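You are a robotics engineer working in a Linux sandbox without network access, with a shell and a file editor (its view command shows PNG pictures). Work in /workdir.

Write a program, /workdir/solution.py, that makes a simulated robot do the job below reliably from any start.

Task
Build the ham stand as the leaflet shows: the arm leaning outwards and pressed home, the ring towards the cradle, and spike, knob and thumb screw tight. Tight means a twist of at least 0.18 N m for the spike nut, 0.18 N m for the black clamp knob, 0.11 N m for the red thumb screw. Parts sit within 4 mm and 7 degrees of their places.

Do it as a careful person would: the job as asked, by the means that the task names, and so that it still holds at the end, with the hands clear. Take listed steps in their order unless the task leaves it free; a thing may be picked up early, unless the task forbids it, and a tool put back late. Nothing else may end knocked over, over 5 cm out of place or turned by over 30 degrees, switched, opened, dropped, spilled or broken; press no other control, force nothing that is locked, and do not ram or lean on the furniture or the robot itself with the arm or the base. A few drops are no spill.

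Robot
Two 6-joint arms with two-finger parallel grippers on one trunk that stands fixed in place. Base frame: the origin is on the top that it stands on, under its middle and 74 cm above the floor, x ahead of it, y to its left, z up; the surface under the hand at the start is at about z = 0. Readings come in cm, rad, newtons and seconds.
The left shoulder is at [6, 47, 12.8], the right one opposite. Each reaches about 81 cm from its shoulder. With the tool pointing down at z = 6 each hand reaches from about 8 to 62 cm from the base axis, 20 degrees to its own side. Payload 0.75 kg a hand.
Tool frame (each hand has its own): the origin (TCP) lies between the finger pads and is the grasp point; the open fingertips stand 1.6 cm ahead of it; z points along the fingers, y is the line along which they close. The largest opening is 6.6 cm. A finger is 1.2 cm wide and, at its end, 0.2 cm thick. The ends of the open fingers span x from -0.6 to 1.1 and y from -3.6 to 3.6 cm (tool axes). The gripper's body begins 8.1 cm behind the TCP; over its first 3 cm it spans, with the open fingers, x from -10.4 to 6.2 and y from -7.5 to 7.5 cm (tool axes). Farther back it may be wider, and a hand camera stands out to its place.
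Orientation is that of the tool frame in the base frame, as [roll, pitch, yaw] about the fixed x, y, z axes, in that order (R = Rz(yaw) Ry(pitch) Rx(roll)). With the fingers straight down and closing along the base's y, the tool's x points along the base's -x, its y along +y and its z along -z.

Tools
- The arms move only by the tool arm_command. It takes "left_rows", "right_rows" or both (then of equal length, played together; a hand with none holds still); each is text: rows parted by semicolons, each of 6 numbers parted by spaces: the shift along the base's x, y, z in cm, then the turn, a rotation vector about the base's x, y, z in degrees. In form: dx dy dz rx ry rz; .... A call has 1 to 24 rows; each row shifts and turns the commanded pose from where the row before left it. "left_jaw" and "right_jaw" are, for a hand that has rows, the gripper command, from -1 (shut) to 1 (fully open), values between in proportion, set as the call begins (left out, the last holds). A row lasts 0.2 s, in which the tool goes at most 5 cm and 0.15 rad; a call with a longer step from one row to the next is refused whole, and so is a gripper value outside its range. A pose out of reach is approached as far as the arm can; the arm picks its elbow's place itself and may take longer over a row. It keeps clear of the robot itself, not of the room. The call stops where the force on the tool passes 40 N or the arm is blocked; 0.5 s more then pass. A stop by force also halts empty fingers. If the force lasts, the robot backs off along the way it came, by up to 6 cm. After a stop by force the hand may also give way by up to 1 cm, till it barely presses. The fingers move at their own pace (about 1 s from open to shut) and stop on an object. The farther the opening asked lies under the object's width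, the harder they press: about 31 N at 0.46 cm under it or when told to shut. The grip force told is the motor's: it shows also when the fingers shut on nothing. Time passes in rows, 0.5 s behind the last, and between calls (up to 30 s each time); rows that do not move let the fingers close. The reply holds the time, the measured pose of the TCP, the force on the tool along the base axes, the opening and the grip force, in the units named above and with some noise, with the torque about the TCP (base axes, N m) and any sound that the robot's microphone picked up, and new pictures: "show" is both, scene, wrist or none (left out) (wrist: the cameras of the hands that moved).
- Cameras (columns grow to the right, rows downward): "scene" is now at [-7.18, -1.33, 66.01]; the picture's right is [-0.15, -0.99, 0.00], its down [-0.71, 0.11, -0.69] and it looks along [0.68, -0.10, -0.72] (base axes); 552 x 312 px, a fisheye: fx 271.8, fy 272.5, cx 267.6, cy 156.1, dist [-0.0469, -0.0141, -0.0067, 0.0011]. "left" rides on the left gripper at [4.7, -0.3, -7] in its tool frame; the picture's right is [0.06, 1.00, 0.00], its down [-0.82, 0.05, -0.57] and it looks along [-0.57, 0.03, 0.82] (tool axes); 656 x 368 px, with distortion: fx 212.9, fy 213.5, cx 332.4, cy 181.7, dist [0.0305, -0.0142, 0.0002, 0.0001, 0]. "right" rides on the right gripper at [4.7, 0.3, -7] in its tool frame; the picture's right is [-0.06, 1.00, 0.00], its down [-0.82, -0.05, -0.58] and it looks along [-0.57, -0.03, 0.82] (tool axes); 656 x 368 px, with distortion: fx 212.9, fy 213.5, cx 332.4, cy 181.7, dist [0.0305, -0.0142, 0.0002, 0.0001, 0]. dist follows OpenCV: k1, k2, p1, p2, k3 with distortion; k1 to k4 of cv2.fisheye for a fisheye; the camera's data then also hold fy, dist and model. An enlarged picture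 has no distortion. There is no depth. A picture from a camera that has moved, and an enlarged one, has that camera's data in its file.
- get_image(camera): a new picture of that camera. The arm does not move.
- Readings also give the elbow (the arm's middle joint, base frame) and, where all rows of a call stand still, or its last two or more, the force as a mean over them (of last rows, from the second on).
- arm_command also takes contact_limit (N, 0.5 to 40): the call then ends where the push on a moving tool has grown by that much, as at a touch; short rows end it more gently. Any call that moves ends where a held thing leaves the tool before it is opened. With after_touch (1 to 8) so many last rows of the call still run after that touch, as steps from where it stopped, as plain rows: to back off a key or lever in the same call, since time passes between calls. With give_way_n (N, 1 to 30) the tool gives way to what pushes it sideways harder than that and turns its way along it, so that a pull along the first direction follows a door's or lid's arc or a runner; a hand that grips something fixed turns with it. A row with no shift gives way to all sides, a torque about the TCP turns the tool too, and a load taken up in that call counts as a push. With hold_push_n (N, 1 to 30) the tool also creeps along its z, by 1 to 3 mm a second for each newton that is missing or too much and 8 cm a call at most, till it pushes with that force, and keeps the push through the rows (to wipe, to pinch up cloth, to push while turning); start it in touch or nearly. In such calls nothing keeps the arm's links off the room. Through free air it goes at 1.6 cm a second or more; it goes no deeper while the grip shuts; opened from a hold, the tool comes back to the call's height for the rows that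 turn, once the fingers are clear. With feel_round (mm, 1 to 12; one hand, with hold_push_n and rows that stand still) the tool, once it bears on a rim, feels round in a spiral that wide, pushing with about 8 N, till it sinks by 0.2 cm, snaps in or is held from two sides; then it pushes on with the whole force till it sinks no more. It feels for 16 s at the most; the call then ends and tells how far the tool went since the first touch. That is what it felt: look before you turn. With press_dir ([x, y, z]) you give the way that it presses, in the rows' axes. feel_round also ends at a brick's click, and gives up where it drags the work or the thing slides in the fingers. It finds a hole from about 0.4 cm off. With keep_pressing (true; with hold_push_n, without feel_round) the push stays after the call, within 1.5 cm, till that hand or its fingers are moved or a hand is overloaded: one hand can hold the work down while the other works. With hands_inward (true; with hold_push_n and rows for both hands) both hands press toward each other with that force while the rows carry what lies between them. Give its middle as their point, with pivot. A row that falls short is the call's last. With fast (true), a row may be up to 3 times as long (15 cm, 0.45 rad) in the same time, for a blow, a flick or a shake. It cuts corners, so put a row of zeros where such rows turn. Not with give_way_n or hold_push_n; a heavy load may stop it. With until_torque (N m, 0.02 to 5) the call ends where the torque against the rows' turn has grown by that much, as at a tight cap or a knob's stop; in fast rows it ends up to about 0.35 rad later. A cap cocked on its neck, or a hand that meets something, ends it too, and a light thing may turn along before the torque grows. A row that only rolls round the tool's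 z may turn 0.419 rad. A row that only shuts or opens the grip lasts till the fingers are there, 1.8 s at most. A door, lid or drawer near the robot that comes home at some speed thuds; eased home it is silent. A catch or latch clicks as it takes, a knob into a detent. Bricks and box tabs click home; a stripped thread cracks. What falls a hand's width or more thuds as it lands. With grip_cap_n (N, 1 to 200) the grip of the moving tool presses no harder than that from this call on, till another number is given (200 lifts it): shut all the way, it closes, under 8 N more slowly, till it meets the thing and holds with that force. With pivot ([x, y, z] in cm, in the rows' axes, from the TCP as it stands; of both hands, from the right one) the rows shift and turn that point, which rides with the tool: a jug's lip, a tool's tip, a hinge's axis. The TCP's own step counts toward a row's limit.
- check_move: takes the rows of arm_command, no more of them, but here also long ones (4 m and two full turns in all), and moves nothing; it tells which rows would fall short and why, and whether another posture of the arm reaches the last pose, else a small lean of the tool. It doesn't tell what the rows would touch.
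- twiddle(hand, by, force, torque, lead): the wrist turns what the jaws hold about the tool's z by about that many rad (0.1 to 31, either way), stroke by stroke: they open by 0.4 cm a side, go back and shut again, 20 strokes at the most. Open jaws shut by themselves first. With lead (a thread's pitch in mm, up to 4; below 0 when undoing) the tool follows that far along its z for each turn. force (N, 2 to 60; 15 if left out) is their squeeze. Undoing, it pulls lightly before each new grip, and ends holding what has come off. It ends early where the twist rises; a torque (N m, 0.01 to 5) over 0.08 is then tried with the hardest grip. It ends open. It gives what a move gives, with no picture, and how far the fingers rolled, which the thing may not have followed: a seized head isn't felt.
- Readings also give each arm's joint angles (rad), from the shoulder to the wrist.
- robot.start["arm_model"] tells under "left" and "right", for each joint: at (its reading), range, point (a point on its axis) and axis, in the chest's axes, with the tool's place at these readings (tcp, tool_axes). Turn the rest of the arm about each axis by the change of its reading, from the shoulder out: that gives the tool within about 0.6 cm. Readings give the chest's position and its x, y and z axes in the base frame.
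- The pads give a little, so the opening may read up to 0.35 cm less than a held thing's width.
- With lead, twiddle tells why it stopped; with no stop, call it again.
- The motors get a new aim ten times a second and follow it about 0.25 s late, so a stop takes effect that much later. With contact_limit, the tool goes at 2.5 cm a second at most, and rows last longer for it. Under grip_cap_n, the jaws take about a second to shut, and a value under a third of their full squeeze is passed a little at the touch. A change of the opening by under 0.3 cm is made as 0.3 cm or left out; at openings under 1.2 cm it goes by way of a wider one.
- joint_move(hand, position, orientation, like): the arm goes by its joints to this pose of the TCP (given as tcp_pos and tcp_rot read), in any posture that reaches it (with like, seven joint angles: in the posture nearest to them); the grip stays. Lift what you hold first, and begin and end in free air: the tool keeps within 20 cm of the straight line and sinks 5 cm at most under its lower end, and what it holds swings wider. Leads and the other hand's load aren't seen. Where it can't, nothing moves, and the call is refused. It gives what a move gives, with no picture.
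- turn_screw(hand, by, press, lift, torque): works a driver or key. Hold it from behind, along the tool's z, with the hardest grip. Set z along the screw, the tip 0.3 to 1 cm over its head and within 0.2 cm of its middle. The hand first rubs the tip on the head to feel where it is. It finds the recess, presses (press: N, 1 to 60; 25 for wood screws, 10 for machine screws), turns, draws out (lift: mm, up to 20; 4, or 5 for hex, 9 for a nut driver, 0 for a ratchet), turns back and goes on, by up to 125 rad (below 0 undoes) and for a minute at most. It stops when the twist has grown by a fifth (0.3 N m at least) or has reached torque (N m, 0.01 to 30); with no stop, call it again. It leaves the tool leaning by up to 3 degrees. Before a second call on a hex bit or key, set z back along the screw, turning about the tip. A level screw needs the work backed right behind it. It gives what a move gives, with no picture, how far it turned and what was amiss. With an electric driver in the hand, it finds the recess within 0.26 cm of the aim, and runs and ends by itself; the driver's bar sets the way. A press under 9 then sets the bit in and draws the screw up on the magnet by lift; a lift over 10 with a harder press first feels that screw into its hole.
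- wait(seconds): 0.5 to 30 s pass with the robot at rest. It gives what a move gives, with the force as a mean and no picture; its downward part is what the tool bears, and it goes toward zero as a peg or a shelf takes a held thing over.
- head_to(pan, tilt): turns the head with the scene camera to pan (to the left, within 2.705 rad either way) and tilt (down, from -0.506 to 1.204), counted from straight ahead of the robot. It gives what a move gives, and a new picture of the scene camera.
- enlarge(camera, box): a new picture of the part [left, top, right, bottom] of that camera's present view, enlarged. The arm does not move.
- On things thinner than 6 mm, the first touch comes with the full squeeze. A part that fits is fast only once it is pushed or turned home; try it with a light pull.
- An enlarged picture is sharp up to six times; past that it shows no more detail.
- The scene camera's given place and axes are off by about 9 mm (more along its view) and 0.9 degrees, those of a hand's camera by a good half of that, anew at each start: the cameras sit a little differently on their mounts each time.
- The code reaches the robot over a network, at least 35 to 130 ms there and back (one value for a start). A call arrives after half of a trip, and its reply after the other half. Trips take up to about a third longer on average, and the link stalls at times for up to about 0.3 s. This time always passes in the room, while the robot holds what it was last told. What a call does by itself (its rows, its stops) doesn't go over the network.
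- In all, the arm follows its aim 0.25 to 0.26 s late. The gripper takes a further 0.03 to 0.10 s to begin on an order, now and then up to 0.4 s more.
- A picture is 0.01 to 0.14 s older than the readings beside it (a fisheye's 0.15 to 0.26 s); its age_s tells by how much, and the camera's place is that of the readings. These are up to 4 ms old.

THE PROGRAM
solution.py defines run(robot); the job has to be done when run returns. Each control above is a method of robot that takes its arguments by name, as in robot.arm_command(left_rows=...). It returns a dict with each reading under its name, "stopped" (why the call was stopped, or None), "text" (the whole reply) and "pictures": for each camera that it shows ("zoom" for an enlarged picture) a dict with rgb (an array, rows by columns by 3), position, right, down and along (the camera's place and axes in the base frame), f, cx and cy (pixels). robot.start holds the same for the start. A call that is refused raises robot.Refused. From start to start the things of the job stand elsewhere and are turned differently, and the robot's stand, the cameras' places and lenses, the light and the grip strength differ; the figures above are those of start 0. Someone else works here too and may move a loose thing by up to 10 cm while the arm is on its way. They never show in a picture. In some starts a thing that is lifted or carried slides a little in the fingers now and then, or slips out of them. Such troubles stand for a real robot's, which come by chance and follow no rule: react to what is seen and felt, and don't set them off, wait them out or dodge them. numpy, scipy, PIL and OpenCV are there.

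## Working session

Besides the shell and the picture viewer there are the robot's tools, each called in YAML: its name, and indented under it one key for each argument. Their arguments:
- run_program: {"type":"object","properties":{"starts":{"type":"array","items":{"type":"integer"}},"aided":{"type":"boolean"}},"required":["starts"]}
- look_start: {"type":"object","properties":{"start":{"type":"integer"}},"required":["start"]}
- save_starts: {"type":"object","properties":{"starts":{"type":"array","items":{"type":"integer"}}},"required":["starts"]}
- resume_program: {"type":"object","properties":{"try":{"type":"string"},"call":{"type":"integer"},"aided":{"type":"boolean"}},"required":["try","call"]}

Start 0 reads:
clock: 0.0
left_tcp_pos: [31.43, 16.13, 25.7]
left_tcp_rot: [3.129, -0.009, 3.136]
left_force: [-1.0, 0.7, 0.9]
left_ft_torque: [0.01, 0.01, -0.02]
left_opening: 6.6
left_gripper_force: 0.0
left_joint angles: [0.881, 0.157, 0.0, 1.274, 0.0, 1.726, 0.876]
left_elbow: [12.72, 38.81, 41.48]
right_tcp_pos: [37.27, -18.61, 21.71]
right_tcp_rot: [-3.131, -0.012, -3.138]
right_force: [-0.6, 0.3, 0.3]
right_ft_torque: [-0.03, -0.01, -0.04]
right_opening: 6.6
right_gripper_force: 0.0
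right_joint angles: [0.738, 0.227, 0.0, 1.309, 0.0, 1.62, 0.733]
right_elbow: [15.29, -38.6, 40.7]
chest position: [0.01, 0.01, 12.81]
chest axes: [[1.0, -0.0004, 0.0], [0.0004, 1.0, 0.0], [0.0, 0.0, 1.0]]
head pan, tilt: [-0.148, 0.806]
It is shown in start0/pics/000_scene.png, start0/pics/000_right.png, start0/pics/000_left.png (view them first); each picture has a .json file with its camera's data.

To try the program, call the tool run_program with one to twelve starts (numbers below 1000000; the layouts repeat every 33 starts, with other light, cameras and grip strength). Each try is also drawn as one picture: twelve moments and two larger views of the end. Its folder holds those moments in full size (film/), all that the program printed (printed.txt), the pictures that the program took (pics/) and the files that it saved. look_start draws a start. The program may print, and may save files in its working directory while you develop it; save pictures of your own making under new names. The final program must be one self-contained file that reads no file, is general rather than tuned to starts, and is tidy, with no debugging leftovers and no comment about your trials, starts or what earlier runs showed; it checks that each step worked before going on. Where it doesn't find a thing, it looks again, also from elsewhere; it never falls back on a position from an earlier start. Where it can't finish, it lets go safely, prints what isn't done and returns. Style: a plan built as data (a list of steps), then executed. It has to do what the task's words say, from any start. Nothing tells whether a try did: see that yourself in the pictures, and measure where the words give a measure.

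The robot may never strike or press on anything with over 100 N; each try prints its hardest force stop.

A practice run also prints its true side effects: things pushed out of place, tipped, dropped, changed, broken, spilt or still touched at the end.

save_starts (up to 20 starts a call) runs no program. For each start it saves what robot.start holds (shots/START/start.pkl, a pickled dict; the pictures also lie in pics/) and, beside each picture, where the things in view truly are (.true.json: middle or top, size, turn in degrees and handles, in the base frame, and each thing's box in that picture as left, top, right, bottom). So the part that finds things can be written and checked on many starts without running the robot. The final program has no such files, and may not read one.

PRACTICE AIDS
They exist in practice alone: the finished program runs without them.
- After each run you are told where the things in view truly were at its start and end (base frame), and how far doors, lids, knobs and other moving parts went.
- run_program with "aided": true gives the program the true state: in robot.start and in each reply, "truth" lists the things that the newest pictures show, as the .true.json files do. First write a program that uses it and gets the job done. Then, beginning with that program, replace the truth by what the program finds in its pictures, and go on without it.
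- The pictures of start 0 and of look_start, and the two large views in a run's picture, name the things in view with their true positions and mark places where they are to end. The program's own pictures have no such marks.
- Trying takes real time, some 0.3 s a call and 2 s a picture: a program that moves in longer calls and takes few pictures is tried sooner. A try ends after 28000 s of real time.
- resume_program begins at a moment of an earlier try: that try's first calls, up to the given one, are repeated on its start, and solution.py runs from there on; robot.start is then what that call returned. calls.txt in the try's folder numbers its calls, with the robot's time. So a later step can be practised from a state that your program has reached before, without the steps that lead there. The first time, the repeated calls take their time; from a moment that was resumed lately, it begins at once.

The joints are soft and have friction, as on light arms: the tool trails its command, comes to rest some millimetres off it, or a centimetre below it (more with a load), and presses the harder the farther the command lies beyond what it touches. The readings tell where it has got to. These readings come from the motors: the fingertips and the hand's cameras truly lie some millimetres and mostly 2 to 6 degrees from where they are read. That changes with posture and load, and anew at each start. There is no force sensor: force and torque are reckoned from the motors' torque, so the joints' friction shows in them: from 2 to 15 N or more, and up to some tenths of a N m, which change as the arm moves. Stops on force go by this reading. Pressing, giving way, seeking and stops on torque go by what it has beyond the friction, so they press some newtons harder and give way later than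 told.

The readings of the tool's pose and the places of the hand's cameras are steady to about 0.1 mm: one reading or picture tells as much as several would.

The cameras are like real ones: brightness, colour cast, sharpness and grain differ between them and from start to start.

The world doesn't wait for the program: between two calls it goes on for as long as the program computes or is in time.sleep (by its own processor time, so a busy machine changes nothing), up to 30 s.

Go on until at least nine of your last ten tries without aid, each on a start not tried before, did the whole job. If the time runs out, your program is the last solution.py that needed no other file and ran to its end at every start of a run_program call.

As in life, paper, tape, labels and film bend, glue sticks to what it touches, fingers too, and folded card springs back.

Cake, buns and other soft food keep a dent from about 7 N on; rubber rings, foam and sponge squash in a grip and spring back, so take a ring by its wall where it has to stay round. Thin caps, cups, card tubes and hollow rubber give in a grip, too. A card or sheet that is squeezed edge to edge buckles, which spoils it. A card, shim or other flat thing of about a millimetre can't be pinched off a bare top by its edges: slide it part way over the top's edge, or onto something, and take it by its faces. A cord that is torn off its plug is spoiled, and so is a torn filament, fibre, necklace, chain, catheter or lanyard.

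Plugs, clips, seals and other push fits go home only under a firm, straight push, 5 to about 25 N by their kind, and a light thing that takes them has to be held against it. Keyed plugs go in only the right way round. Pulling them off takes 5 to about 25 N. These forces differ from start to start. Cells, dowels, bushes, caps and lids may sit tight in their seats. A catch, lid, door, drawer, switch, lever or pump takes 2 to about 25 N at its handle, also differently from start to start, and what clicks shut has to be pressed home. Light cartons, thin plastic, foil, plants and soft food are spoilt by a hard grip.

```bash
cd /workdir; ls -laR . | head -60; for f in start0/pics/*.json; do echo $f; cat $f; echo; done; nproc; free -g; python3 -V; pip list 2>/dev/null
```

```text
.:
total 16
drwxr-xr-x  4 agent agent 4096 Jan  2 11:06 .
drwxr-xr-x 22 root  root  4096 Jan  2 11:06 ..
drwxr-xr-x  2 agent agent 4096 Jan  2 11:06 pics
drwxr-xr-x  3 agent agent 4096 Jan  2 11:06 start0

./pics:
total 8
drwxr-xr-x 2 agent agent 4096 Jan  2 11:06 .
drwxr-xr-x 4 agent agent 4096 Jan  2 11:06 ..

./start0:
total 12
drwxr-xr-x 3 agent agent 4096 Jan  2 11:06 .
drwxr-xr-x 4 agent agent 4096 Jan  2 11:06 ..
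drwxr-xr-x 2 agent agent 4096 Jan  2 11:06 pics

./start0/pics:
total 984
drwxr-xr-x 2 agent agent   4096 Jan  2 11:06 .
drwxr-xr-x 3 agent agent   4096 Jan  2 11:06 ..
-rw-r--r-- 1 agent agent    271 Jan  1  1970 000_left.json
-rw-r--r-- 1 agent agent 378597 Jan  1  1970 000_left.png
-rw-r--r-- 1 agent agent    275 Jan  1  1970 000_right.json
-rw-r--r-- 1 agent agent 350176 Jan  1  1970 000_right.png
-rw-r--r-- 1 agent agent    271 Jan  1  1970 000_scene.json
-rw-r--r-- 1 agent agent 252528 Jan  1  1970 000_scene.png
start0/pics/000_left.json
{"position": [26.69, 15.79, 32.74], "right": [-0.054, 0.9985, 0.0112], "down": [0.8226, 0.0382, 0.5673], "along": [0.566, 0.0398, -0.8235], "f": 212.9, "cx": 332.4, "cy": 181.7, "fy": 213.5, "dist": [0.0305, -0.0142, 0.0002, 0.0001, 0], "model": "radial", "age_s": 0.101}
start0/pics/000_right.json
{"position": [32.71, -18.26, 28.84], "right": [0.0568, 0.9984, -0.0126], "down": [0.8238, -0.0397, 0.5653], "along": [0.564, -0.0425, -0.8247], "f": 212.9, "cx": 332.4, "cy": 181.7, "fy": 213.5, "dist": [0.0305, -0.0142, 0.0002, 0.0001, 0], "model": "radial", "age_s": 0.106}
start0/pics/000_scene.json
{"position": [-7.18, -1.33, 66.01], "right": [-0.1489, -0.9889, 0.0], "down": [-0.714, 0.1075, -0.6919], "along": [0.6842, -0.103, -0.722], "f": 271.8, "cx": 267.6, "cy": 156.1, "fy": 272.5, "dist": [-0.0469, -0.0141, -0.0067, 0.0011], "model": "fisheye", "age_s": 0.234}
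2
               total        used        free      shared  buff/cache   available
Mem:               3           0           3           0           0           3
Swap:              0           0           0
Python 3.13.15
```

View /workdir/start0/pics/000_scene.png

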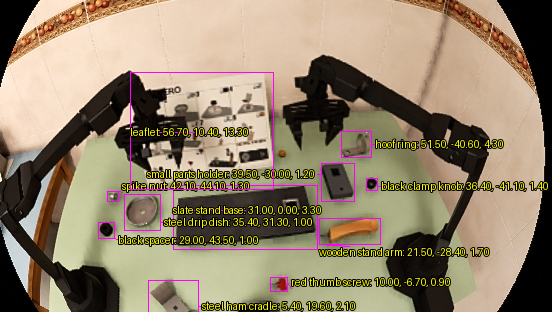

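View /workdir/start0/pics/000_right.png

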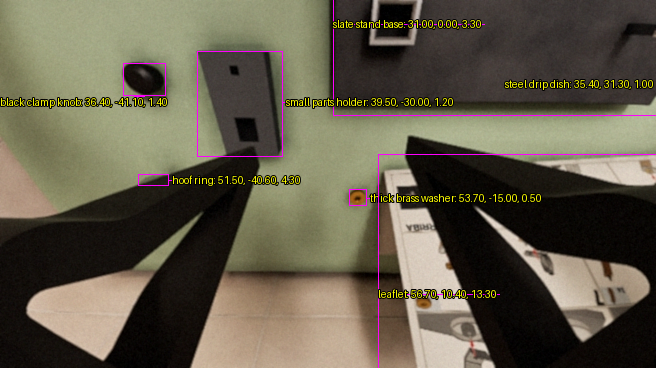

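View /workdir/start0/pics/000_left.png

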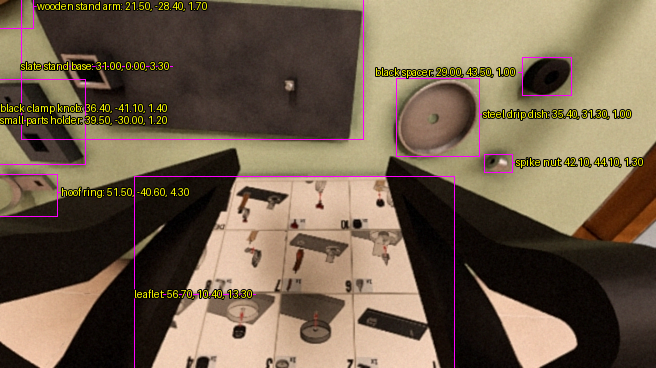

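save_starts:
  starts: [0,1,2,3,4,5,6,7,8,9,10,11,12,13,14,15,16,17,18,19]

```text
shots/0: start.pkl, pics/000_scene.true.json, pics/000_right.true.json, pics/000_left.true.json
shots/1: start.pkl, pics/000_scene.true.json, pics/000_right.true.json, pics/000_left.true.json
shots/2: start.pkl, pics/000_scene.true.json, pics/000_right.true.json, pics/000_left.true.json
shots/3: start.pkl, pics/000_scene.true.json, pics/000_right.true.json, pics/000_left.true.json
shots/4: start.pkl, pics/000_scene.true.json, pics/000_right.true.json, pics/000_left.true.json
shots/5: start.pkl, pics/000_scene.true.json, pics/000_right.true.json, pics/000_left.true.json
shots/6: start.pkl, pics/000_scene.true.json, pics/000_right.true.json, pics/000_left.true.json
shots/7: start.pkl, pics/000_scene.true.json, pics/000_right.true.json, pics/000_left.true.json
shots/8: start.pkl, pics/000_scene.true.json, pics/000_right.true.json, pics/000_left.true.json
shots/9: start.pkl, pics/000_scene.true.json, pics/000_right.true.json, pics/000_left.true.json
shots/10: start.pkl, pics/000_scene.true.json, pics/000_right.true.json, pics/000_left.true.json
shots/11: start.pkl, pics/000_scene.true.json, pics/000_right.true.json, pics/000_left.true.json
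shots/12: start.pkl, pics/000_scene.true.json, pics/000_right.true.json, pics/000_left.true.json
shots/13: start.pkl, pics/000_scene.true.json, pics/000_right.true.json, pics/000_left.true.json
shots/14: start.pkl, pics/000_scene.true.json, pics/000_right.true.json, pics/000_left.true.json
shots/15: start.pkl, pics/000_scene.true.json, pics/000_right.true.json, pics/000_left.true.json
shots/16: start.pkl, pics/000_scene.true.json, pics/000_right.true.json, pics/000_left.true.json
shots/17: start.pkl, pics/000_scene.true.json, pics/000_right.true.json, pics/000_left.true.json
shots/18: start.pkl, pics/000_scene.true.json, pics/000_right.true.json, pics/000_left.true.json
shots/19: start.pkl, pics/000_scene.true.json, pics/000_right.true.json, pics/000_left.true.json
```

```bash
cd /workdir; python3 -c "
import numpy, scipy, cv2, PIL
print(numpy.__version__, scipy.__version__, cv2.__version__, PIL.__version__)"; python3 -c "import matplotlib" ; python3 -c "import torch"; python3 -c "import sklearn"; python3 -c "import numba"; which gcc g++ cc; ls -R shots | head -30
```

```text
2.3.5 1.16.1 4.12.0 12.3.0
shots:
0
1
10
11
12
13
14
15
16
17
18
19
2
3
4
5
6
7
8
9

shots/0:
pics
start.pkl

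shots/0/pics:
000_left.json
000_left.png
000_left.true.jsonTraceback (most recent call last):
  File "<string>", line 1, in <module>
    import matplotlib
ModuleNotFoundError: No module named 'matplotlib'
Traceback (most recent call last):
  File "<string>", line 1, in <module>
    import torch
ModuleNotFoundError: No module named 'torch'
Traceback (most recent call last):
  File "<string>", line 1, in <module>
    import sklearn
ModuleNotFoundError: No module named 'sklearn'
Traceback (most recent call last):
  File "<string>", line 1, in <module>
    import numba
ModuleNotFoundError: No module named 'numba'
which: no gcc in (/usr/local/sbin:/usr/local/bin:/usr/sbin:/usr/bin:/sbin:/bin)
which: no g++ in (/usr/local/sbin:/usr/local/bin:/usr/sbin:/usr/bin:/sbin:/bin)
which: no cc in (/usr/local/sbin:/usr/local/bin:/usr/sbin:/usr/bin:/sbin:/bin)
```

save_starts:
  starts: [20,21,22,23,24,25,26,27,28,29,30,31,32]

```text
shots/20: start.pkl, pics/000_scene.true.json, pics/000_right.true.json, pics/000_left.true.json
shots/21: start.pkl, pics/000_scene.true.json, pics/000_right.true.json, pics/000_left.true.json
shots/22: start.pkl, pics/000_scene.true.json, pics/000_right.true.json, pics/000_left.true.json
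shots/23: start.pkl, pics/000_scene.true.json, pics/000_right.true.json, pics/000_left.true.json
shots/24: start.pkl, pics/000_scene.true.json, pics/000_right.true.json, pics/000_left.true.json
shots/25: start.pkl, pics/000_scene.true.json, pics/000_right.true.json, pics/000_left.true.json
shots/26: start.pkl, pics/000_scene.true.json, pics/000_right.true.json, pics/000_left.true.json
shots/27: start.pkl, pics/000_scene.true.json, pics/000_right.true.json, pics/000_left.true.json
shots/28: start.pkl, pics/000_scene.true.json, pics/000_right.true.json, pics/000_left.true.json
shots/29: start.pkl, pics/000_scene.true.json, pics/000_right.true.json, pics/000_left.true.json
shots/30: start.pkl, pics/000_scene.true.json, pics/000_right.true.json, pics/000_left.true.json
shots/31: start.pkl, pics/000_scene.true.json, pics/000_right.true.json, pics/000_left.true.json
shots/32: start.pkl, pics/000_scene.true.json, pics/000_right.true.json, pics/000_left.true.json
```

```bash
cd /workdir; cat shots/0/pics/000_scene.true.json; echo; python3 -c "
import pickle
s=pickle.load(open('shots/0/start.pkl','rb'))
for k,v in s.items():
    if k=='pictures':
        for c,p in v.items(): print(c,{a:(b if a!='rgb' else b.shape) for a,b in p.items()})
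    else: print(k,repr(v))
"
```

```text
{"time_s": 0.0, "things": [{"name": "slate stand base", "centre": [31.0, 0.0, 3.3], "size": [38.0, 15.0, 6.5], "yaw": -90.0, "tilt": 0, "foot_top_z": [0.0, 6.5], "box": [173, 185, 317, 249]}, {"name": "steel drip dish", "centre": [35.4, 31.3, 1.0], "size": [10.9, 10.9, 1.9], "yaw": -131.0, "tilt": 0, "foot_top_z": [0.0, 1.9], "box": [124, 194, 160, 230]}, {"name": "black spacer", "centre": [29.0, 43.5, 1.0], "size": [4.2, 4.2, 2.0], "yaw": 88.0, "tilt": 0, "foot_top_z": [0.0, 2.0], "box": [98, 222, 114, 238]}, {"name": "steel ham cradle", "centre": [5.4, 19.6, 2.1], "size": [5.0, 12.4, 4.2], "yaw": -51.0, "tilt": 0, "foot_top_z": [0.0, 4.3], "box": [148, 280, 198, 332]}, {"name": "hoof ring", "centre": [51.5, -40.6, 4.3], "size": [8.7, 7.0, 8.6], "yaw": 94.0, "tilt": 0, "foot_top_z": [0.0, 8.6], "box": [341, 131, 371, 157]}, {"name": "thick brass washer", "centre": [53.7, -15.0, 0.5], "size": [2.7, 2.7, 0.9], "yaw": 120.0, "tilt": 0, "foot_top_z": [0.0, 0.9]}, {"name": "spike nut", "centre": [42.1, 44.1, 1.3], "size": [2.6, 2.6, 4.0], "yaw": 69.0, "tilt": 90, "foot_top_z": [0.0, 2.6], "box": [107, 191, 118, 201]}, {"name": "wooden stand arm", "centre": [21.5, -28.4, 1.7], "size": [6.4, 3.4, 17.2], "yaw": 171.0, "tilt": 90, "foot_top_z": [0.0, 3.4], "box": [319, 218, 380, 244]}, {"name": "black clamp knob", "centre": [36.4, -41.1, 1.4], "size": [3.4, 3.4, 2.8], "yaw": 52.0, "tilt": 0, "foot_top_z": [0.0, 2.8], "box": [366, 178, 377, 190]}, {"name": "red thumb screw", "centre": [10.0, -6.7, 0.9], "size": [3.4, 1.7, 4.0], "yaw": 0.0, "tilt": 102, "foot_top_z": [-0.3, 2.2], "box": [270, 277, 287, 291]}, {"name": "small parts holder", "centre": [39.5, -30.0, 1.2], "size": [12.0, 7.0, 2.4], "yaw": 180.0, "tilt": 0, "foot_top_z": [0.0,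 2.4], "box": [321, 163, 354, 201]}, {"name": "leaflet", "centre": [56.7, 10.4, 13.3], "size": [42.0, 19.3, 26.5], "yaw": -86.0, "tilt": 0, "foot_top_z": [0.0, 26.5], "box": [130, 72, 273, 189]}]}
stopped None
text 'clock: 0.0\nleft_tcp_pos: [31.43, 16.13, 25.7]\nleft_tcp_rot: [3.129, -0.009, 3.136]\nleft_force: [-1.0, 0.7, 0.9]\nleft_ft_torque: [0.01, 0.01, -0.02]\nleft_opening: 6.6\nleft_gripper_force: 0.0\nleft_joint angles: [0.881, 0.157, 0.0, 1.274, 0.0, 1.726, 0.876]\nleft_elbow: [12.72, 38.81, 41.48]\nright_tcp_pos: [37.27, -18.61, 21.71]\nright_tcp_rot: [-3.131, -0.012, -3.138]\nright_force: [-0.6, 0.3, 0.3]\nright_ft_torque: [-0.03, -0.01, -0.04]\nright_opening: 6.6\nright_gripper_force: 0.0\nright_joint angles: [0.738, 0.227, 0.0, 1.309, 0.0, 1.62, 0.733]\nright_elbow: [15.29, -38.6, 40.7]\nchest position: [0.01, 0.01, 12.81]\nchest axes: [[1.0, -0.0004, 0.0], [0.0004, 1.0, 0.0], [0.0, 0.0, 1.0]]\nhead pan, tilt: [-0.148, 0.806]'
clock 0.0
left_tcp_pos [31.43, 16.13, 25.7]
left_tcp_rot [3.129, -0.009, 3.136]
left_force [-1.0, 0.7, 0.9]
left_ft_torque [0.01, 0.01, -0.02]
left_opening 6.6
left_gripper_force 0.0
left_joint angles [0.881, 0.157, 0.0, 1.274, 0.0, 1.726, 0.876]
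left_elbow [12.72, 38.81, 41.48]
right_tcp_pos [37.27, -18.61, 21.71]
right_tcp_rot [-3.131, -0.012, -3.138]
right_force [-0.6, 0.3, 0.3]
right_ft_torque [-0.03, -0.01, -0.04]
right_opening 6.6
right_gripper_force 0.0
right_joint angles [0.738, 0.227, 0.0, 1.309, 0.0, 1.62, 0.733]
right_elbow [15.29, -38.6, 40.7]
chest position [0.01, 0.01, 12.81]
chest axes [[1.0, -0.0004, 0.0], [0.0004, 1.0, 0.0], [0.0, 0.0, 1.0]]
head pan, tilt [-0.148, 0.806]
scene {'position': array([-7.18, -1.33, 66.01]), 'right': array([-0.1489, -0.9889,  0.    ]), 'down': array([-0.714 ,  0.1075, -0.6919]), 'along': array([ 0.6842, -0.103 , -0.722 ]), 'f': 271.8, 'cx': 267.6, 'cy': 156.1, 'fy': 272.5, 'dist': array([-0.0469, -0.0141, -0.0067,  0.0011]), 'model': 'fisheye', 'age_s': 0.234, 'rgb': (312, 552, 3)}
right {'position': array([ 32.71, -18.26,  28.84]), 'right': array([ 0.0568,  0.9984, -0.0126]), 'down': array([ 0.8238, -0.0397,  0.5653]), 'along': array([ 0.564 , -0.0425, -0.8247]), 'f': 212.9, 'cx': 332.4, 'cy': 181.7, 'fy': 213.5, 'dist': array([ 0.0305, -0.0142,  0.0002,  0.0001,  0.    ]), 'model': 'radial', 'age_s': 0.106, 'rgb': (368, 656, 3)}
left {'position': array([26.69, 15.79, 32.74]), 'right': array([-0.054 ,  0.9985,  0.0112]), 'down': array([0.8226, 0.0382, 0.5673]), 'along': array([ 0.566 ,  0.0398, -0.8235]), 'f': 212.9, 'cx': 332.4, 'cy': 181.7, 'fy': 213.5, 'dist': array([ 0.0305, -0.0142,  0.0002,  0.0001,  0.    ]), 'model': 'radial', 'age_s': 0.101, 'rgb': (368, 656, 3)}
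arm_model {'left': {'at': [0.88174, 0.15656, 0.0, 1.27461, 0.0, 1.72578, 0.87668], 'range': [[-3.05433, 3.05433], [-1.81514, 1.22173], [0.0, 0.0], [0.03491, 3.10669], [-3.05433, 3.05433], [-1.8326, 2.19911], [-3.05433, 3.05433]], 'point': [[6.0, 47.0, -4.8], [6.0, 47.0, 0.0], [6.0, 47.0, 0.0], [12.71, 38.85, 28.71], [25.31, 23.56, 31.49], [31.6, 15.92, 32.88], [31.5, 16.04, 22.4]], 'axis': [[0.0, 0.0, -1.0], [0.7719, 0.6357, 0.0], [0.0, 0.0, 0.0], [0.7719, 0.6357, 0.0], [-0.6296, 0.7644, -0.139], [0.7719, 0.6357, 0.0], [0.0098, -0.0119, 0.9999]], 'slides': [False, False, False, False, False, False, False], 'tcp': [31.41, 16.15, 12.91], 'tool_axes': [[-0.9999, 0.0044, 0.0091], [0.0045, 0.9999, 0.0119], [-0.009, 0.0119, -0.9999]]}, 'right': {'at': [0.7374, 0.22759, 0.0, 1.3097, 0.00035, 1.62019, 0.73269], 'range': [[-3.05433, 3.05433], [-1.81514, 1.22173], [0.0, 0.0], [0.03491, 3.10669], [-3.05433, 3.05433], [-1.8326, 2.19911], [-3.05433, 3.05433]], 'point': [[6.0, -47.0, -4.8], [6.0, -47.0, 0.0], [6.0, -47.0, 0.0], [15.31, -38.55, 27.89], [30.1, -25.11, 28.55], [37.5, -18.39, 28.89], [37.37, -18.5, 18.41]], 'axis': [[0.0, 0.0, 1.0], [-0.6724, 0.7402, 0.0], [0.0, 0.0, 0.0], [-0.6724, 0.7402, 0.0], [0.7398, 0.672, 0.0334], [-0.6724, 0.7402, 0.0003], [-0.0121, -0.0106, -0.9999]], 'slides': [False, False, False, False, False, False, False], 'tcp': [37.26, -18.6, 8.91], 'tool_axes': [[-0.9999, -0.0039, 0.0114], [-0.004, 0.9999, -0.0105], [-0.0113, -0.0106, -0.9999]]}}
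```

```bash
cd /workdir; mkdir -p dev tmp; cat > dev/tab.py <<'E'
import json,pickle,numpy as np
from collections import defaultdict
T=defaultdict(dict)
for s in range(33):
    for c in ['scene','left','right']:
        for t in json.load(open(f'shots/{s}/pics/000_{c}.true.json'))['things']:
            T[t['name']][s]=t
for n,d in T.items():
    print(n,len(d))
    for s,t in sorted(d.items()):
        print('  ',s,t['centre'],t['size'],t['yaw'],t['tilt'],t['foot_top_z'],{k:v for k,v in t.items() if k not in('name','centre','size','yaw','tilt','foot_top_z','box')} or '')
E
python3 dev/tab.py > tmp/tab.txt; wc tmp/tab.txt; awk '/^[a-z]/{print; c=0; next} {c++; if (c<=12) print}' tmp/tab.txt
python3 -c "
import pickle,numpy as np,cv2
ims=[pickle.load(open(f'shots/{s}/start.pkl','rb'))['pictures']['scene']['rgb'] for s in range(33)]
for k in range(3):
    l=ims[k*12:k*12+12]
    while len(l)<12:l.append(l[0]*0)
    m=np.vstack([np.hstack(l[i*3:i*3+3]) for i in range(4)])
    cv2.imwrite(f'tmp/m{k}.png',m[...,::-1])
"
```

```text
  407  4388 24457 tmp/tab.txt
slate stand base 33
   0 [31.0, 0.0, 3.3] [38.0, 15.0, 6.5] -90.0 0 [0.0, 6.5] 
   1 [36.0, -15.0, 3.3] [38.0, 15.0, 6.5] -90.0 0 [0.0, 6.5] 
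   2 [34.6, 4.8, 3.3] [38.0, 15.0, 6.5] 98.0 0 [0.0, 6.5] 
   3 [43.6, -4.3, 3.3] [38.0, 15.0, 6.5] 96.0 0 [0.0, 6.5] 
   4 [36.0, -5.0, 3.3] [38.0, 15.0, 6.5] -90.0 0 [0.0, 6.5] 
   5 [34.6, -11.1, 3.3] [38.0, 15.0, 6.5] -85.0 0 [0.0, 6.5] 
   6 [26.8, 8.1, 3.3] [38.0, 15.0, 6.5] 93.0 0 [0.0, 6.5] 
   7 [36.0, -15.0, 3.3] [38.0, 15.0, 6.5] -90.0 0 [0.0, 6.5] 
   8 [26.0, 0.0, 3.3] [38.0, 15.0, 6.5] -90.0 0 [0.0, 6.5] 
   9 [34.1, 6.9, 3.3] [38.0, 15.0, 6.5] -91.0 0 [0.0, 6.5] 
   10 [25.6, 5.3, 3.3] [38.0, 15.0, 6.5] 143.0 0 [0.0, 6.5] 
   11 [36.0, -15.0, 3.3] [38.0, 15.0, 6.5] -90.0 0 [0.0, 6.5] 
steel drip dish 33
   0 [35.4, 31.3, 1.0] [10.9, 10.9, 1.9] -131.0 0 [0.0, 1.9] 
   1 [32.8, 16.5, 1.0] [10.9, 10.9, 1.9] -85.0 0 [0.0, 1.9] 
   2 [49.5, 33.5, 1.0] [10.9, 10.9, 1.9] 19.0 0 [0.0, 1.9] 
   3 [46.5, 28.2, 1.0] [10.9, 10.9, 1.9] 56.0 0 [0.0, 1.9] 
   4 [41.0, 25.1, 1.0] [10.9, 10.9, 1.9] -68.0 0 [0.0, 1.9] 
   5 [34.9, 25.9, 1.0] [10.9, 10.9, 1.9] 165.0 0 [0.0, 1.9] 
   6 [49.6, 20.6, 1.0] [10.9, 10.9, 1.9] 27.0 0 [0.0, 1.9] 
   7 [30.5, 15.9, 1.0] [10.9, 10.9, 1.9] 59.0 0 [0.0, 1.9] 
   8 [32.9, 30.2, 1.0] [10.9, 10.9, 1.9] -88.0 0 [0.0, 1.9] 
   9 [16.0, 8.9, 1.0] [10.9, 10.9, 1.9] -90.0 0 [0.0, 1.9] 
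   10 [43.6, 41.5, 1.0] [10.9, 10.9, 1.9] -8.0 0 [0.0, 1.9] 
   11 [44.0, 14.0, 1.0] [10.9, 10.9, 1.9] -90.0 0 [0.0, 1.9] 
black spacer 33
   0 [29.0, 43.5, 1.0] [4.2, 4.2, 2.0] 88.0 0 [0.0, 2.0] 
   1 [53.5, 26.2, 1.0] [4.2, 4.2, 2.0] -8.0 0 [0.0, 2.0] 
   2 [36.5, 34.1, 1.0] [4.2, 4.2, 2.0] 158.0 0 [0.0, 2.0] 
   3 [19.1, 38.2, 1.0] [4.2, 4.2, 2.0] 45.0 0 [0.0, 2.0] 
   4 [60.3, 38.1, 1.0] [4.2, 4.2, 2.0] 122.0 0 [0.0, 2.0] 
   5 [50.9, 19.9, 1.0] [4.2, 4.2, 2.0] -59.0 0 [0.0, 2.0] 
   6 [42.6, 1.5, 1.0] [4.2, 4.2, 2.0] -73.0 0 [0.0, 2.0] 
   7 [48.7, 35.4, 1.0] [4.2, 4.2, 2.0] -63.0 0 [0.0, 2.0] 
   8 [31.7, 44.1, 1.0] [4.2, 4.2, 2.0] 86.0 0 [0.0, 2.0] 
   9 [10.7, 19.5, 1.0] [4.2, 4.2, 2.0] -162.0 0 [0.0, 2.0] 
   10 [29.6, 47.2, 1.0] [4.2, 4.2, 2.0] -96.0 0 [0.0, 2.0] 
   11 [16.0, -1.6, 1.0] [4.2, 4.2, 2.0] -162.0 0 [0.0, 2.0] 
steel ham cradle 33
   0 [5.4, 19.6, 2.1] [5.0, 12.4, 4.2] -51.0 0 [0.0, 4.3] 
   1 [18.3, -15.1, 2.1] [5.0, 12.4, 4.2] 139.0 0 [0.0, 4.3] 
   2 [35.0, 50.5, 2.1] [5.0, 12.4, 4.2] 44.0 0 [0.0, 4.3] 
   3 [10.9, 13.2, 2.1] [5.0, 12.4, 4.2] -113.0 0 [0.0, 4.3] 
   4 [25.5, 29.4, 2.1] [5.0, 12.4, 4.2] -175.0 0 [0.0, 4.3] 
   5 [15.5, -1.3, 2.1] [5.0, 12.4, 4.2] 143.0 0 [0.0, 4.3] 
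   6 [23.5, 39.1, 2.1] [5.0, 12.4, 4.2] 52.0 0 [0.0, 4.3] 
   7 [14.4, 20.2, 2.1] [5.0, 12.4, 4.2] -136.0 0 [0.0, 4.3] 
   8 [0.5, 19.5, 2.1] [5.0, 12.4, 4.2] 37.0 0 [0.0, 4.3] 
   9 [18.6, 33.9, 2.1] [5.0, 12.4, 4.2] 96.0 0 [0.0, 4.3] 
   10 [22.2, 33.1, 2.1] [5.0, 12.4, 4.2] 178.0 0 [0.0, 4.3] 
   11 [12.5, 15.8, 2.1] [5.0, 12.4, 4.2] -100.0 0 [0.0, 4.3] 
hoof ring 33
   0 [51.5, -40.6, 4.3] [8.7, 7.0, 8.6] 94.0 0 [0.0, 8.6] 
   1 [21.7, -42.0, 4.3] [8.7, 7.0, 8.6] 171.0 0 [0.0, 8.6] 
   2 [30.5, -41.7, 4.3] [8.7, 7.0, 8.6] -94.0 0 [0.0, 8.6] 
   3 [21.2, -23.7, 4.3] [8.7, 7.0, 8.6] -132.0 0 [0.0, 8.6] 
   4 [26.3, -36.5, 4.3] [8.7, 7.0, 8.6] -10.0 0 [0.0, 8.6] 
   5 [28.6, -57.8, 4.3] [8.7, 7.0, 8.6] -41.0 0 [0.0, 8.6] 
   6 [24.6, -20.8, 4.3] [8.7, 7.0, 8.6] -72.0 0 [0.0, 8.6] 
   7 [16.8, -31.3, 4.3] [8.7, 7.0, 8.6] 120.0 0 [0.0, 8.6] 
   8 [22.2, -48.4, 4.3] [8.7, 7.0, 8.6] -127.0 0 [0.0, 8.6] 
   9 [15.7, -16.9, 4.3] [8.7, 7.0, 8.6] 54.0 0 [0.0, 8.6] 
   10 [21.5, -20.8, 4.3] [8.7, 7.0, 8.6] -50.0 0 [0.0, 8.6] 
   11 [18.3, -24.8, 4.3] [8.7, 7.0, 8.6] 43.0 0 [0.0, 8.6] 
thick brass washer 33
   0 [53.7, -15.0, 0.5] [2.7, 2.7, 0.9] 120.0 0 [0.0, 0.9] 
   1 [22.9, -32.0, 0.5] [2.7, 2.7, 0.9] 148.0 0 [0.0, 0.9] 
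   2 [13.3, -7.3, 0.5] [2.7, 2.7, 0.9] 95.0 0 [0.0, 0.9] 
   3 [27.3, -11.4, 0.5] [2.7, 2.7, 0.9] 85.0 0 [0.0, 0.9] 
   4 [58.0, -31.8, 0.5] [2.7, 2.7, 0.9] 26.0 0 [0.0, 0.9] 
   5 [44.2, -54.4, 0.5] [2.7, 2.7, 0.9] 1.0 0 [0.0, 0.9] 
   6 [22.3, -42.6, 0.5] [2.7, 2.7, 0.9] 27.0 0 [0.0, 0.9] 
   7 [27.0, -50.9, 0.5] [2.7, 2.7, 0.9] 33.0 0 [0.0, 0.9] 
   8 [12.1, -24.3, 0.5] [2.7, 2.7, 0.9] 120.0 0 [0.0, 0.9] 
   9 [56.7, -14.7, 0.5] [2.7, 2.7, 0.9] 32.0 0 [0.0, 0.9] 
   10 [47.8, -41.0, 0.5] [2.7, 2.7, 0.9] 114.0 0 [0.0, 0.9] 
   11 [16.9, -55.8, 0.5] [2.7, 2.7, 0.9] -152.0 0 [0.0, 0.9] 
spike nut 33
   0 [42.1, 44.1, 1.3] [2.6, 2.6, 4.0] 69.0 90 [0.0, 2.6] 
   1 [48.8, -0.3, 1.3] [2.6, 2.6, 4.0] 21.0 90 [0.0, 2.6] 
   2 [7.0, 17.7, 1.3] [2.6, 2.6, 4.0] -78.0 90 [0.0, 2.6] 
   3 [22.4, 18.1, 1.3] [2.6, 2.6, 4.0] -10.0 90 [0.0, 2.6] 
   4 [54.8, 24.0, 1.3] [2.6, 2.6, 4.0] 173.0 90 [0.0, 2.6] 
   5 [34.1, 39.1, 1.3] [2.6, 2.6, 4.0] 115.0 90 [0.0, 2.6] 
   6 [52.7, 32.7, 1.3] [2.6, 2.6, 4.0] -96.0 90 [0.0, 2.6] 
   7 [49.8, 16.0, 1.3] [2.6, 2.6, 4.0] 106.0 90 [0.0, 2.6] 
   8 [46.6, 27.5, 1.3] [2.6, 2.6, 4.0] -82.0 90 [0.0, 2.6] 
   9 [31.7, 55.5, 1.3] [2.6, 2.6, 4.0] 58.0 90 [0.0, 2.6] 
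   10 [31.3, 34.5, 1.3] [2.6, 2.6, 4.0] -24.0 90 [0.0, 2.6] 
   11 [34.7, 14.2, 1.3] [2.6, 2.6, 4.0] 48.0 90 [0.0, 2.6] 
wooden stand arm 33
   0 [21.5, -28.4, 1.7] [6.4, 3.4, 17.2] 171.0 90 [0.0, 3.4] 
   1 [23.1, -64.0, 1.7] [6.4, 3.4, 17.2] -102.0 90 [0.0, 3.4] 
   2 [8.1, -22.7, 1.7] [6.4, 3.4, 17.2] 20.0 90 [0.0, 3.4] 
   3 [46.7, -45.4, 1.7] [6.4, 3.4, 17.2] 106.0 90 [0.0, 3.4] 
   4 [39.6, -53.8, 1.7] [6.4, 3.4, 17.2] -111.0 90 [0.0, 3.4] 
   5 [16.2, -20.8, 1.7] [6.4, 3.4, 17.2] 127.0 90 [0.0, 3.4] 
   6 [42.8, -24.2, 1.7] [6.4, 3.4, 17.2] 101.0 90 [0.0, 3.4] 
   7 [32.4, -60.1, 1.7] [6.4, 3.4, 17.2] -92.0 90 [0.0, 3.4] 
   8 [39.1, -10.6, 1.7] [6.4, 3.4, 17.2] 164.0 90 [0.0, 3.4] 
   9 [38.8, -38.1, 1.7] [6.4, 3.4, 17.2] 123.0 90 [0.0, 3.4] 
   10 [20.2, -37.8, 1.7] [6.4, 3.4, 17.2] 5.0 90 [0.0, 3.4] 
   11 [29.7, -44.3, 1.7] [6.4, 3.4, 17.2] -130.0 90 [0.0, 3.4] 
black clamp knob 33
   0 [36.4, -41.1, 1.4] [3.4, 3.4, 2.8] 52.0 0 [0.0, 2.8] 
   1 [14.9, -24.9, 1.4] [3.4, 3.4, 2.8] -5.0 0 [0.0, 2.8] 
   2 [15.1, 0.9, 1.4] [3.4, 3.4, 2.8] -120.0 0 [0.0, 2.8] 
   3 [30.6, -4.0, 1.4] [3.4, 3.4, 2.8] -171.0 0 [0.0, 2.8] 
   4 [11.9, -16.9, 1.4] [3.4, 3.4, 2.8] -111.0 0 [0.0, 2.8] 
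   5 [21.5, -42.4, 1.4] [3.4, 3.4, 2.8] -89.0 0 [0.0, 2.8] 
   6 [25.9, -32.0, 1.4] [3.4, 3.4, 2.8] 85.0 0 [0.0, 2.8] 
   7 [51.6, -20.7, 1.4] [3.4, 3.4, 2.8] -175.0 0 [0.0, 2.8] 
   8 [47.1, -32.0, 1.4] [3.4, 3.4, 2.8] -60.0 0 [0.0, 2.8] 
   9 [26.0, -35.9, 1.4] [3.4, 3.4, 2.8] -24.0 0 [0.0, 2.8] 
   10 [42.0, -34.3, 1.4] [3.4, 3.4, 2.8] 152.0 0 [0.0, 2.8] 
   11 [45.4, -58.2, 1.4] [3.4, 3.4, 2.8] 150.0 0 [0.0, 2.8] 
red thumb screw 33
   0 [10.0, -6.7, 0.9] [3.4, 1.7, 4.0] 0.0 102 [-0.3, 2.2] 
   1 [61.7, -40.3, 0.9] [3.4, 1.7, 4.0] 141.0 102 [-0.3, 2.2] 
   2 [25.3, -25.7, 0.9] [3.4, 1.7, 4.0] 13.0 102 [-0.3, 2.2] 
   3 [20.1, -47.2, 0.9] [3.4, 1.7, 4.0] -78.0 102 [-0.3, 2.2] 
   4 [38.8, -43.0, 0.9] [3.4, 1.7, 4.0] -158.0 102 [-0.3, 2.2] 
   5 [38.6, -50.9, 0.9] [3.4, 1.7, 4.0] -167.0 102 [-0.3, 2.2] 
   6 [33.4, -41.7, 0.9] [3.4, 1.7, 4.0] 163.0 102 [-0.3, 2.2] 
   7 [48.2, -55.6, 0.9] [3.4, 1.7, 4.0] -2.0 102 [-0.3, 2.2] 
   8 [44.8, -23.8, 0.9] [3.4, 1.7, 4.0] -158.0 102 [-0.3, 2.2] 
   9 [10.7, -28.9, 0.9] [3.4, 1.7, 4.0] 136.0 102 [-0.3, 2.2] 
   10 [31.3, -15.4, 0.9] [3.4, 1.7, 4.0] -179.0 102 [-0.3, 2.2] 
   11 [33.0, -56.0, 0.9] [3.4, 1.7, 4.0] -98.0 102 [-0.3, 2.2] 
small parts holder 33
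   0 [39.5, -30.0, 1.2] [12.0, 7.0, 2.4] 180.0 0 [0.0, 2.4] 
   1 [44.5, -45.0, 1.2] [12.0, 7.0, 2.4] 180.0 0 [0.0, 2.4] 
   2 [39.5, -25.0, 1.2] [12.0, 7.0, 2.4] 180.0 0 [0.0, 2.4] 
   3 [44.5, -35.0, 1.2] [12.0, 7.0, 2.4] -180.0 0 [0.0, 2.4] 
   4 [44.8, -33.2, 1.2] [12.0, 7.0, 2.4] -178.0 0 [0.0, 2.4] 
   5 [39.5, -40.0, 1.2] [12.0, 7.0, 2.4] 180.0 0 [0.0, 2.4] 
   6 [44.5, -35.0, 1.2] [12.0, 7.0, 2.4] 180.0 0 [0.0, 2.4] 
   7 [44.5, -45.0, 1.2] [12.0, 7.0, 2.4] 180.0 0 [0.0, 2.4] 
   8 [34.5, -30.0, 1.2] [12.0, 7.0, 2.4] 180.0 0 [0.0, 2.4] 
   9 [39.5, -25.0, 1.2] [12.0, 7.0, 2.4] 180.0 0 [0.0, 2.4] 
   10 [44.5, -25.0, 1.2] [12.0, 7.0, 2.4] 180.0 0 [0.0, 2.4] 
   11 [44.5, -45.0, 1.2] [12.0, 7.0, 2.4] -180.0 0 [0.0, 2.4] 
leaflet 32
   0 [56.7, 10.4, 13.3] [42.0, 19.3, 26.5] -86.0 0 [0.0, 26.5] 
   1 [64.7, -12.0, 13.3] [42.0, 19.3, 26.5] -84.0 0 [0.0, 26.5] 
   2 [58.6, 3.5, 13.3] [42.0, 19.3, 26.5] -94.0 0 [0.0, 26.5] 
   3 [66.5, -1.8, 13.3] [42.0, 19.3, 26.5] -92.0 0 [0.0, 26.5] 
   4 [59.0, -6.7, 13.3] [42.0, 19.3, 26.5] -91.0 0 [0.0, 26.5] 
   5 [59.6, -13.3, 13.3] [42.0, 19.3, 26.5] -95.0 0 [0.0, 26.5] 
   6 [65.8, -12.9, 13.3] [42.0, 19.3, 26.5] -88.0 0 [0.0, 26.5] 
   7 [65.6, -21.9, 13.3] [42.0, 19.3, 26.5] -91.0 0 [0.0, 26.5] 
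   8 [56.1, 2.2, 13.3] [42.0, 19.3, 26.5] -90.0 0 [0.0, 26.5] 
   9 [56.3, 16.3, 13.3] [42.0, 19.3, 26.5] -85.0 0 [0.0, 26.5] 
   10 [60.9, 4.1, 13.3] [42.0, 19.3, 26.5] -84.0 0 [0.0, 26.5] 
   12 [65.2, 6.6, 13.3] [42.0, 19.3, 26.5] -88.0 0 [0.0, 26.5] 
```

View /workdir/tmp/m0.png

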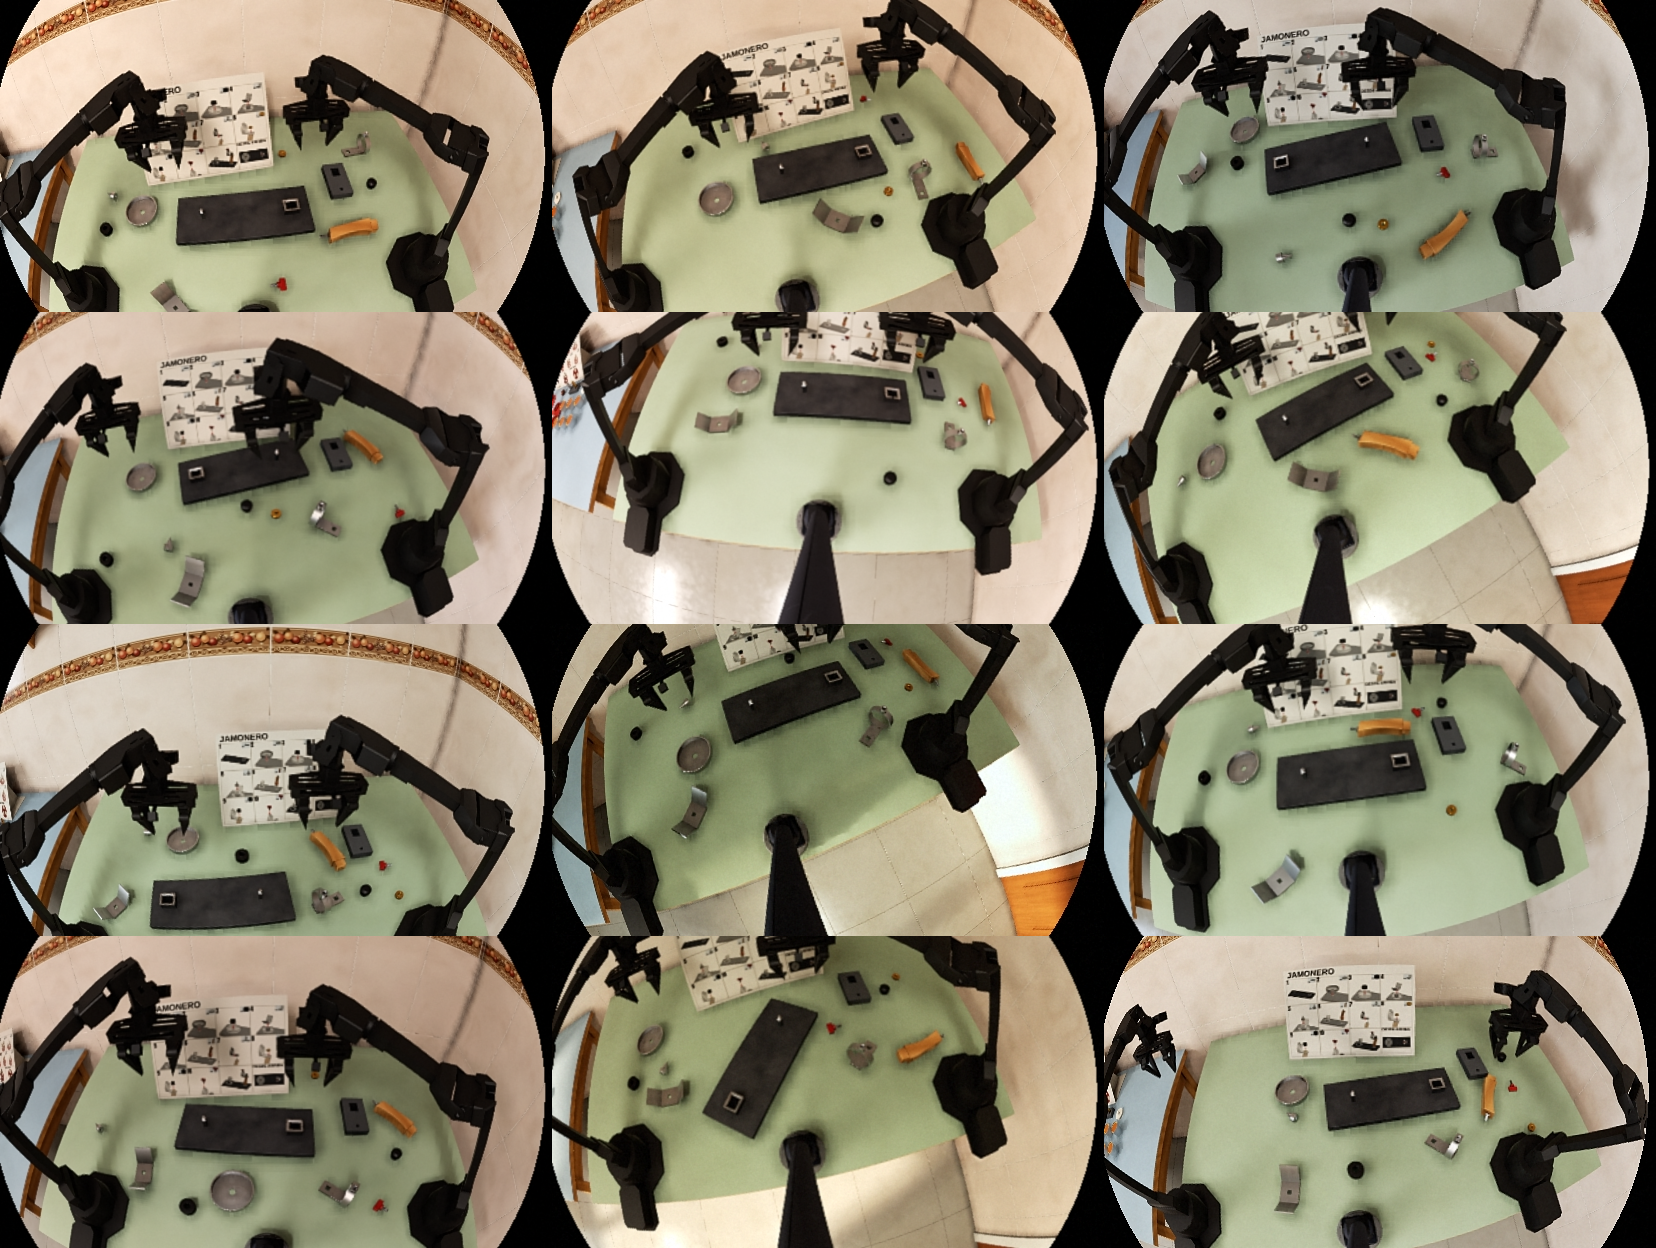

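```bash
cd /workdir; cat shots/11/pics/000_scene.true.json; echo; cat > solution.py <<'E'
import numpy as np, cv2
def run(robot):
    def z(name, box):
        r = robot.enlarge(camera='scene', box=box)
        p = r['pictures']['zoom']
        print(name, {k:(v if k!='rgb' else v.shape) for k,v in p.items()})
        print(r['text'][:600])
        cv2.imwrite(name+'.png', p['rgb'][...,::-1])
    z('all',[175,22,320,128])
    z('a',[180,40,250,85])
    z('b',[245,40,315,85])
    z('c',[180,78,250,125])
    z('d',[245,78,315,125])
    z('e',[320,90,450,230])
    z('f',[150,110,250,200])
E
```

```text
{"time_s": 0.0, "things": [{"name": "slate stand base", "centre": [36.0, -15.0, 3.3], "size": [38.0, 15.0, 6.5], "yaw": -90.0, "tilt": 0, "foot_top_z": [0.0, 6.5], "box": [220, 131, 356, 195]}, {"name": "steel drip dish", "centre": [44.0, 14.0, 1.0], "size": [10.9, 10.9, 1.9], "yaw": -90.0, "tilt": 0, "foot_top_z": [0.0, 1.9], "box": [171, 139, 206, 172]}, {"name": "black spacer", "centre": [16.0, -1.6, 1.0], "size": [4.2, 4.2, 2.0], "yaw": -162.0, "tilt": 0, "foot_top_z": [0.0, 2.0], "box": [243, 226, 261, 244]}, {"name": "steel ham cradle", "centre": [12.5, 15.8, 2.1], "size": [5.0, 12.4, 4.2], "yaw": -100.0, "tilt": 0, "foot_top_z": [0.0, 4.3], "box": [164, 228, 200, 279]}, {"name": "hoof ring", "centre": [18.3, -24.8, 4.3], "size": [8.7, 7.0, 8.6], "yaw": 43.0, "tilt": 0, "foot_top_z": [0.0, 8.6], "box": [320, 197, 360, 225]}, {"name": "thick brass washer", "centre": [16.9, -55.8, 0.5], "size": [2.7, 2.7, 0.9], "yaw": -152.0, "tilt": 0, "foot_top_z": [0.0, 0.9], "box": [423, 186, 432, 197]}, {"name": "spike nut", "centre": [34.7, 14.2, 1.3], "size": [2.6, 2.6, 4.0], "yaw": 48.0, "tilt": 90, "foot_top_z": [0.0, 2.6], "box": [183, 177, 196, 187]}, {"name": "wooden stand arm",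 "centre": [29.7, -44.3, 1.7], "size": [6.4, 3.4, 17.2], "yaw": -130.0, "tilt": 90, "foot_top_z": [0.0, 3.4], "box": [377, 137, 393, 185]}, {"name": "black clamp knob", "centre": [45.4, -58.2, 1.4], "size": [3.4, 3.4, 2.8], "yaw": 150.0, "tilt": 0, "foot_top_z": [0.0, 2.8], "box": [393, 116, 403, 127]}, {"name": "red thumb screw", "centre": [33.0, -56.0, 0.9], "size": [3.4, 1.7, 4.0], "yaw": -98.0, "tilt": 102, "foot_top_z": [-0.3, 2.2], "box": [404, 145, 413, 156]}, {"name": "small parts holder", "centre": [44.5, -45.0, 1.2], "size": [12.0, 7.0, 2.4], "yaw": -180.0, "tilt": 0, "foot_top_z": [0.0, 2.4], "box": [352, 111, 385, 144]}]}
```

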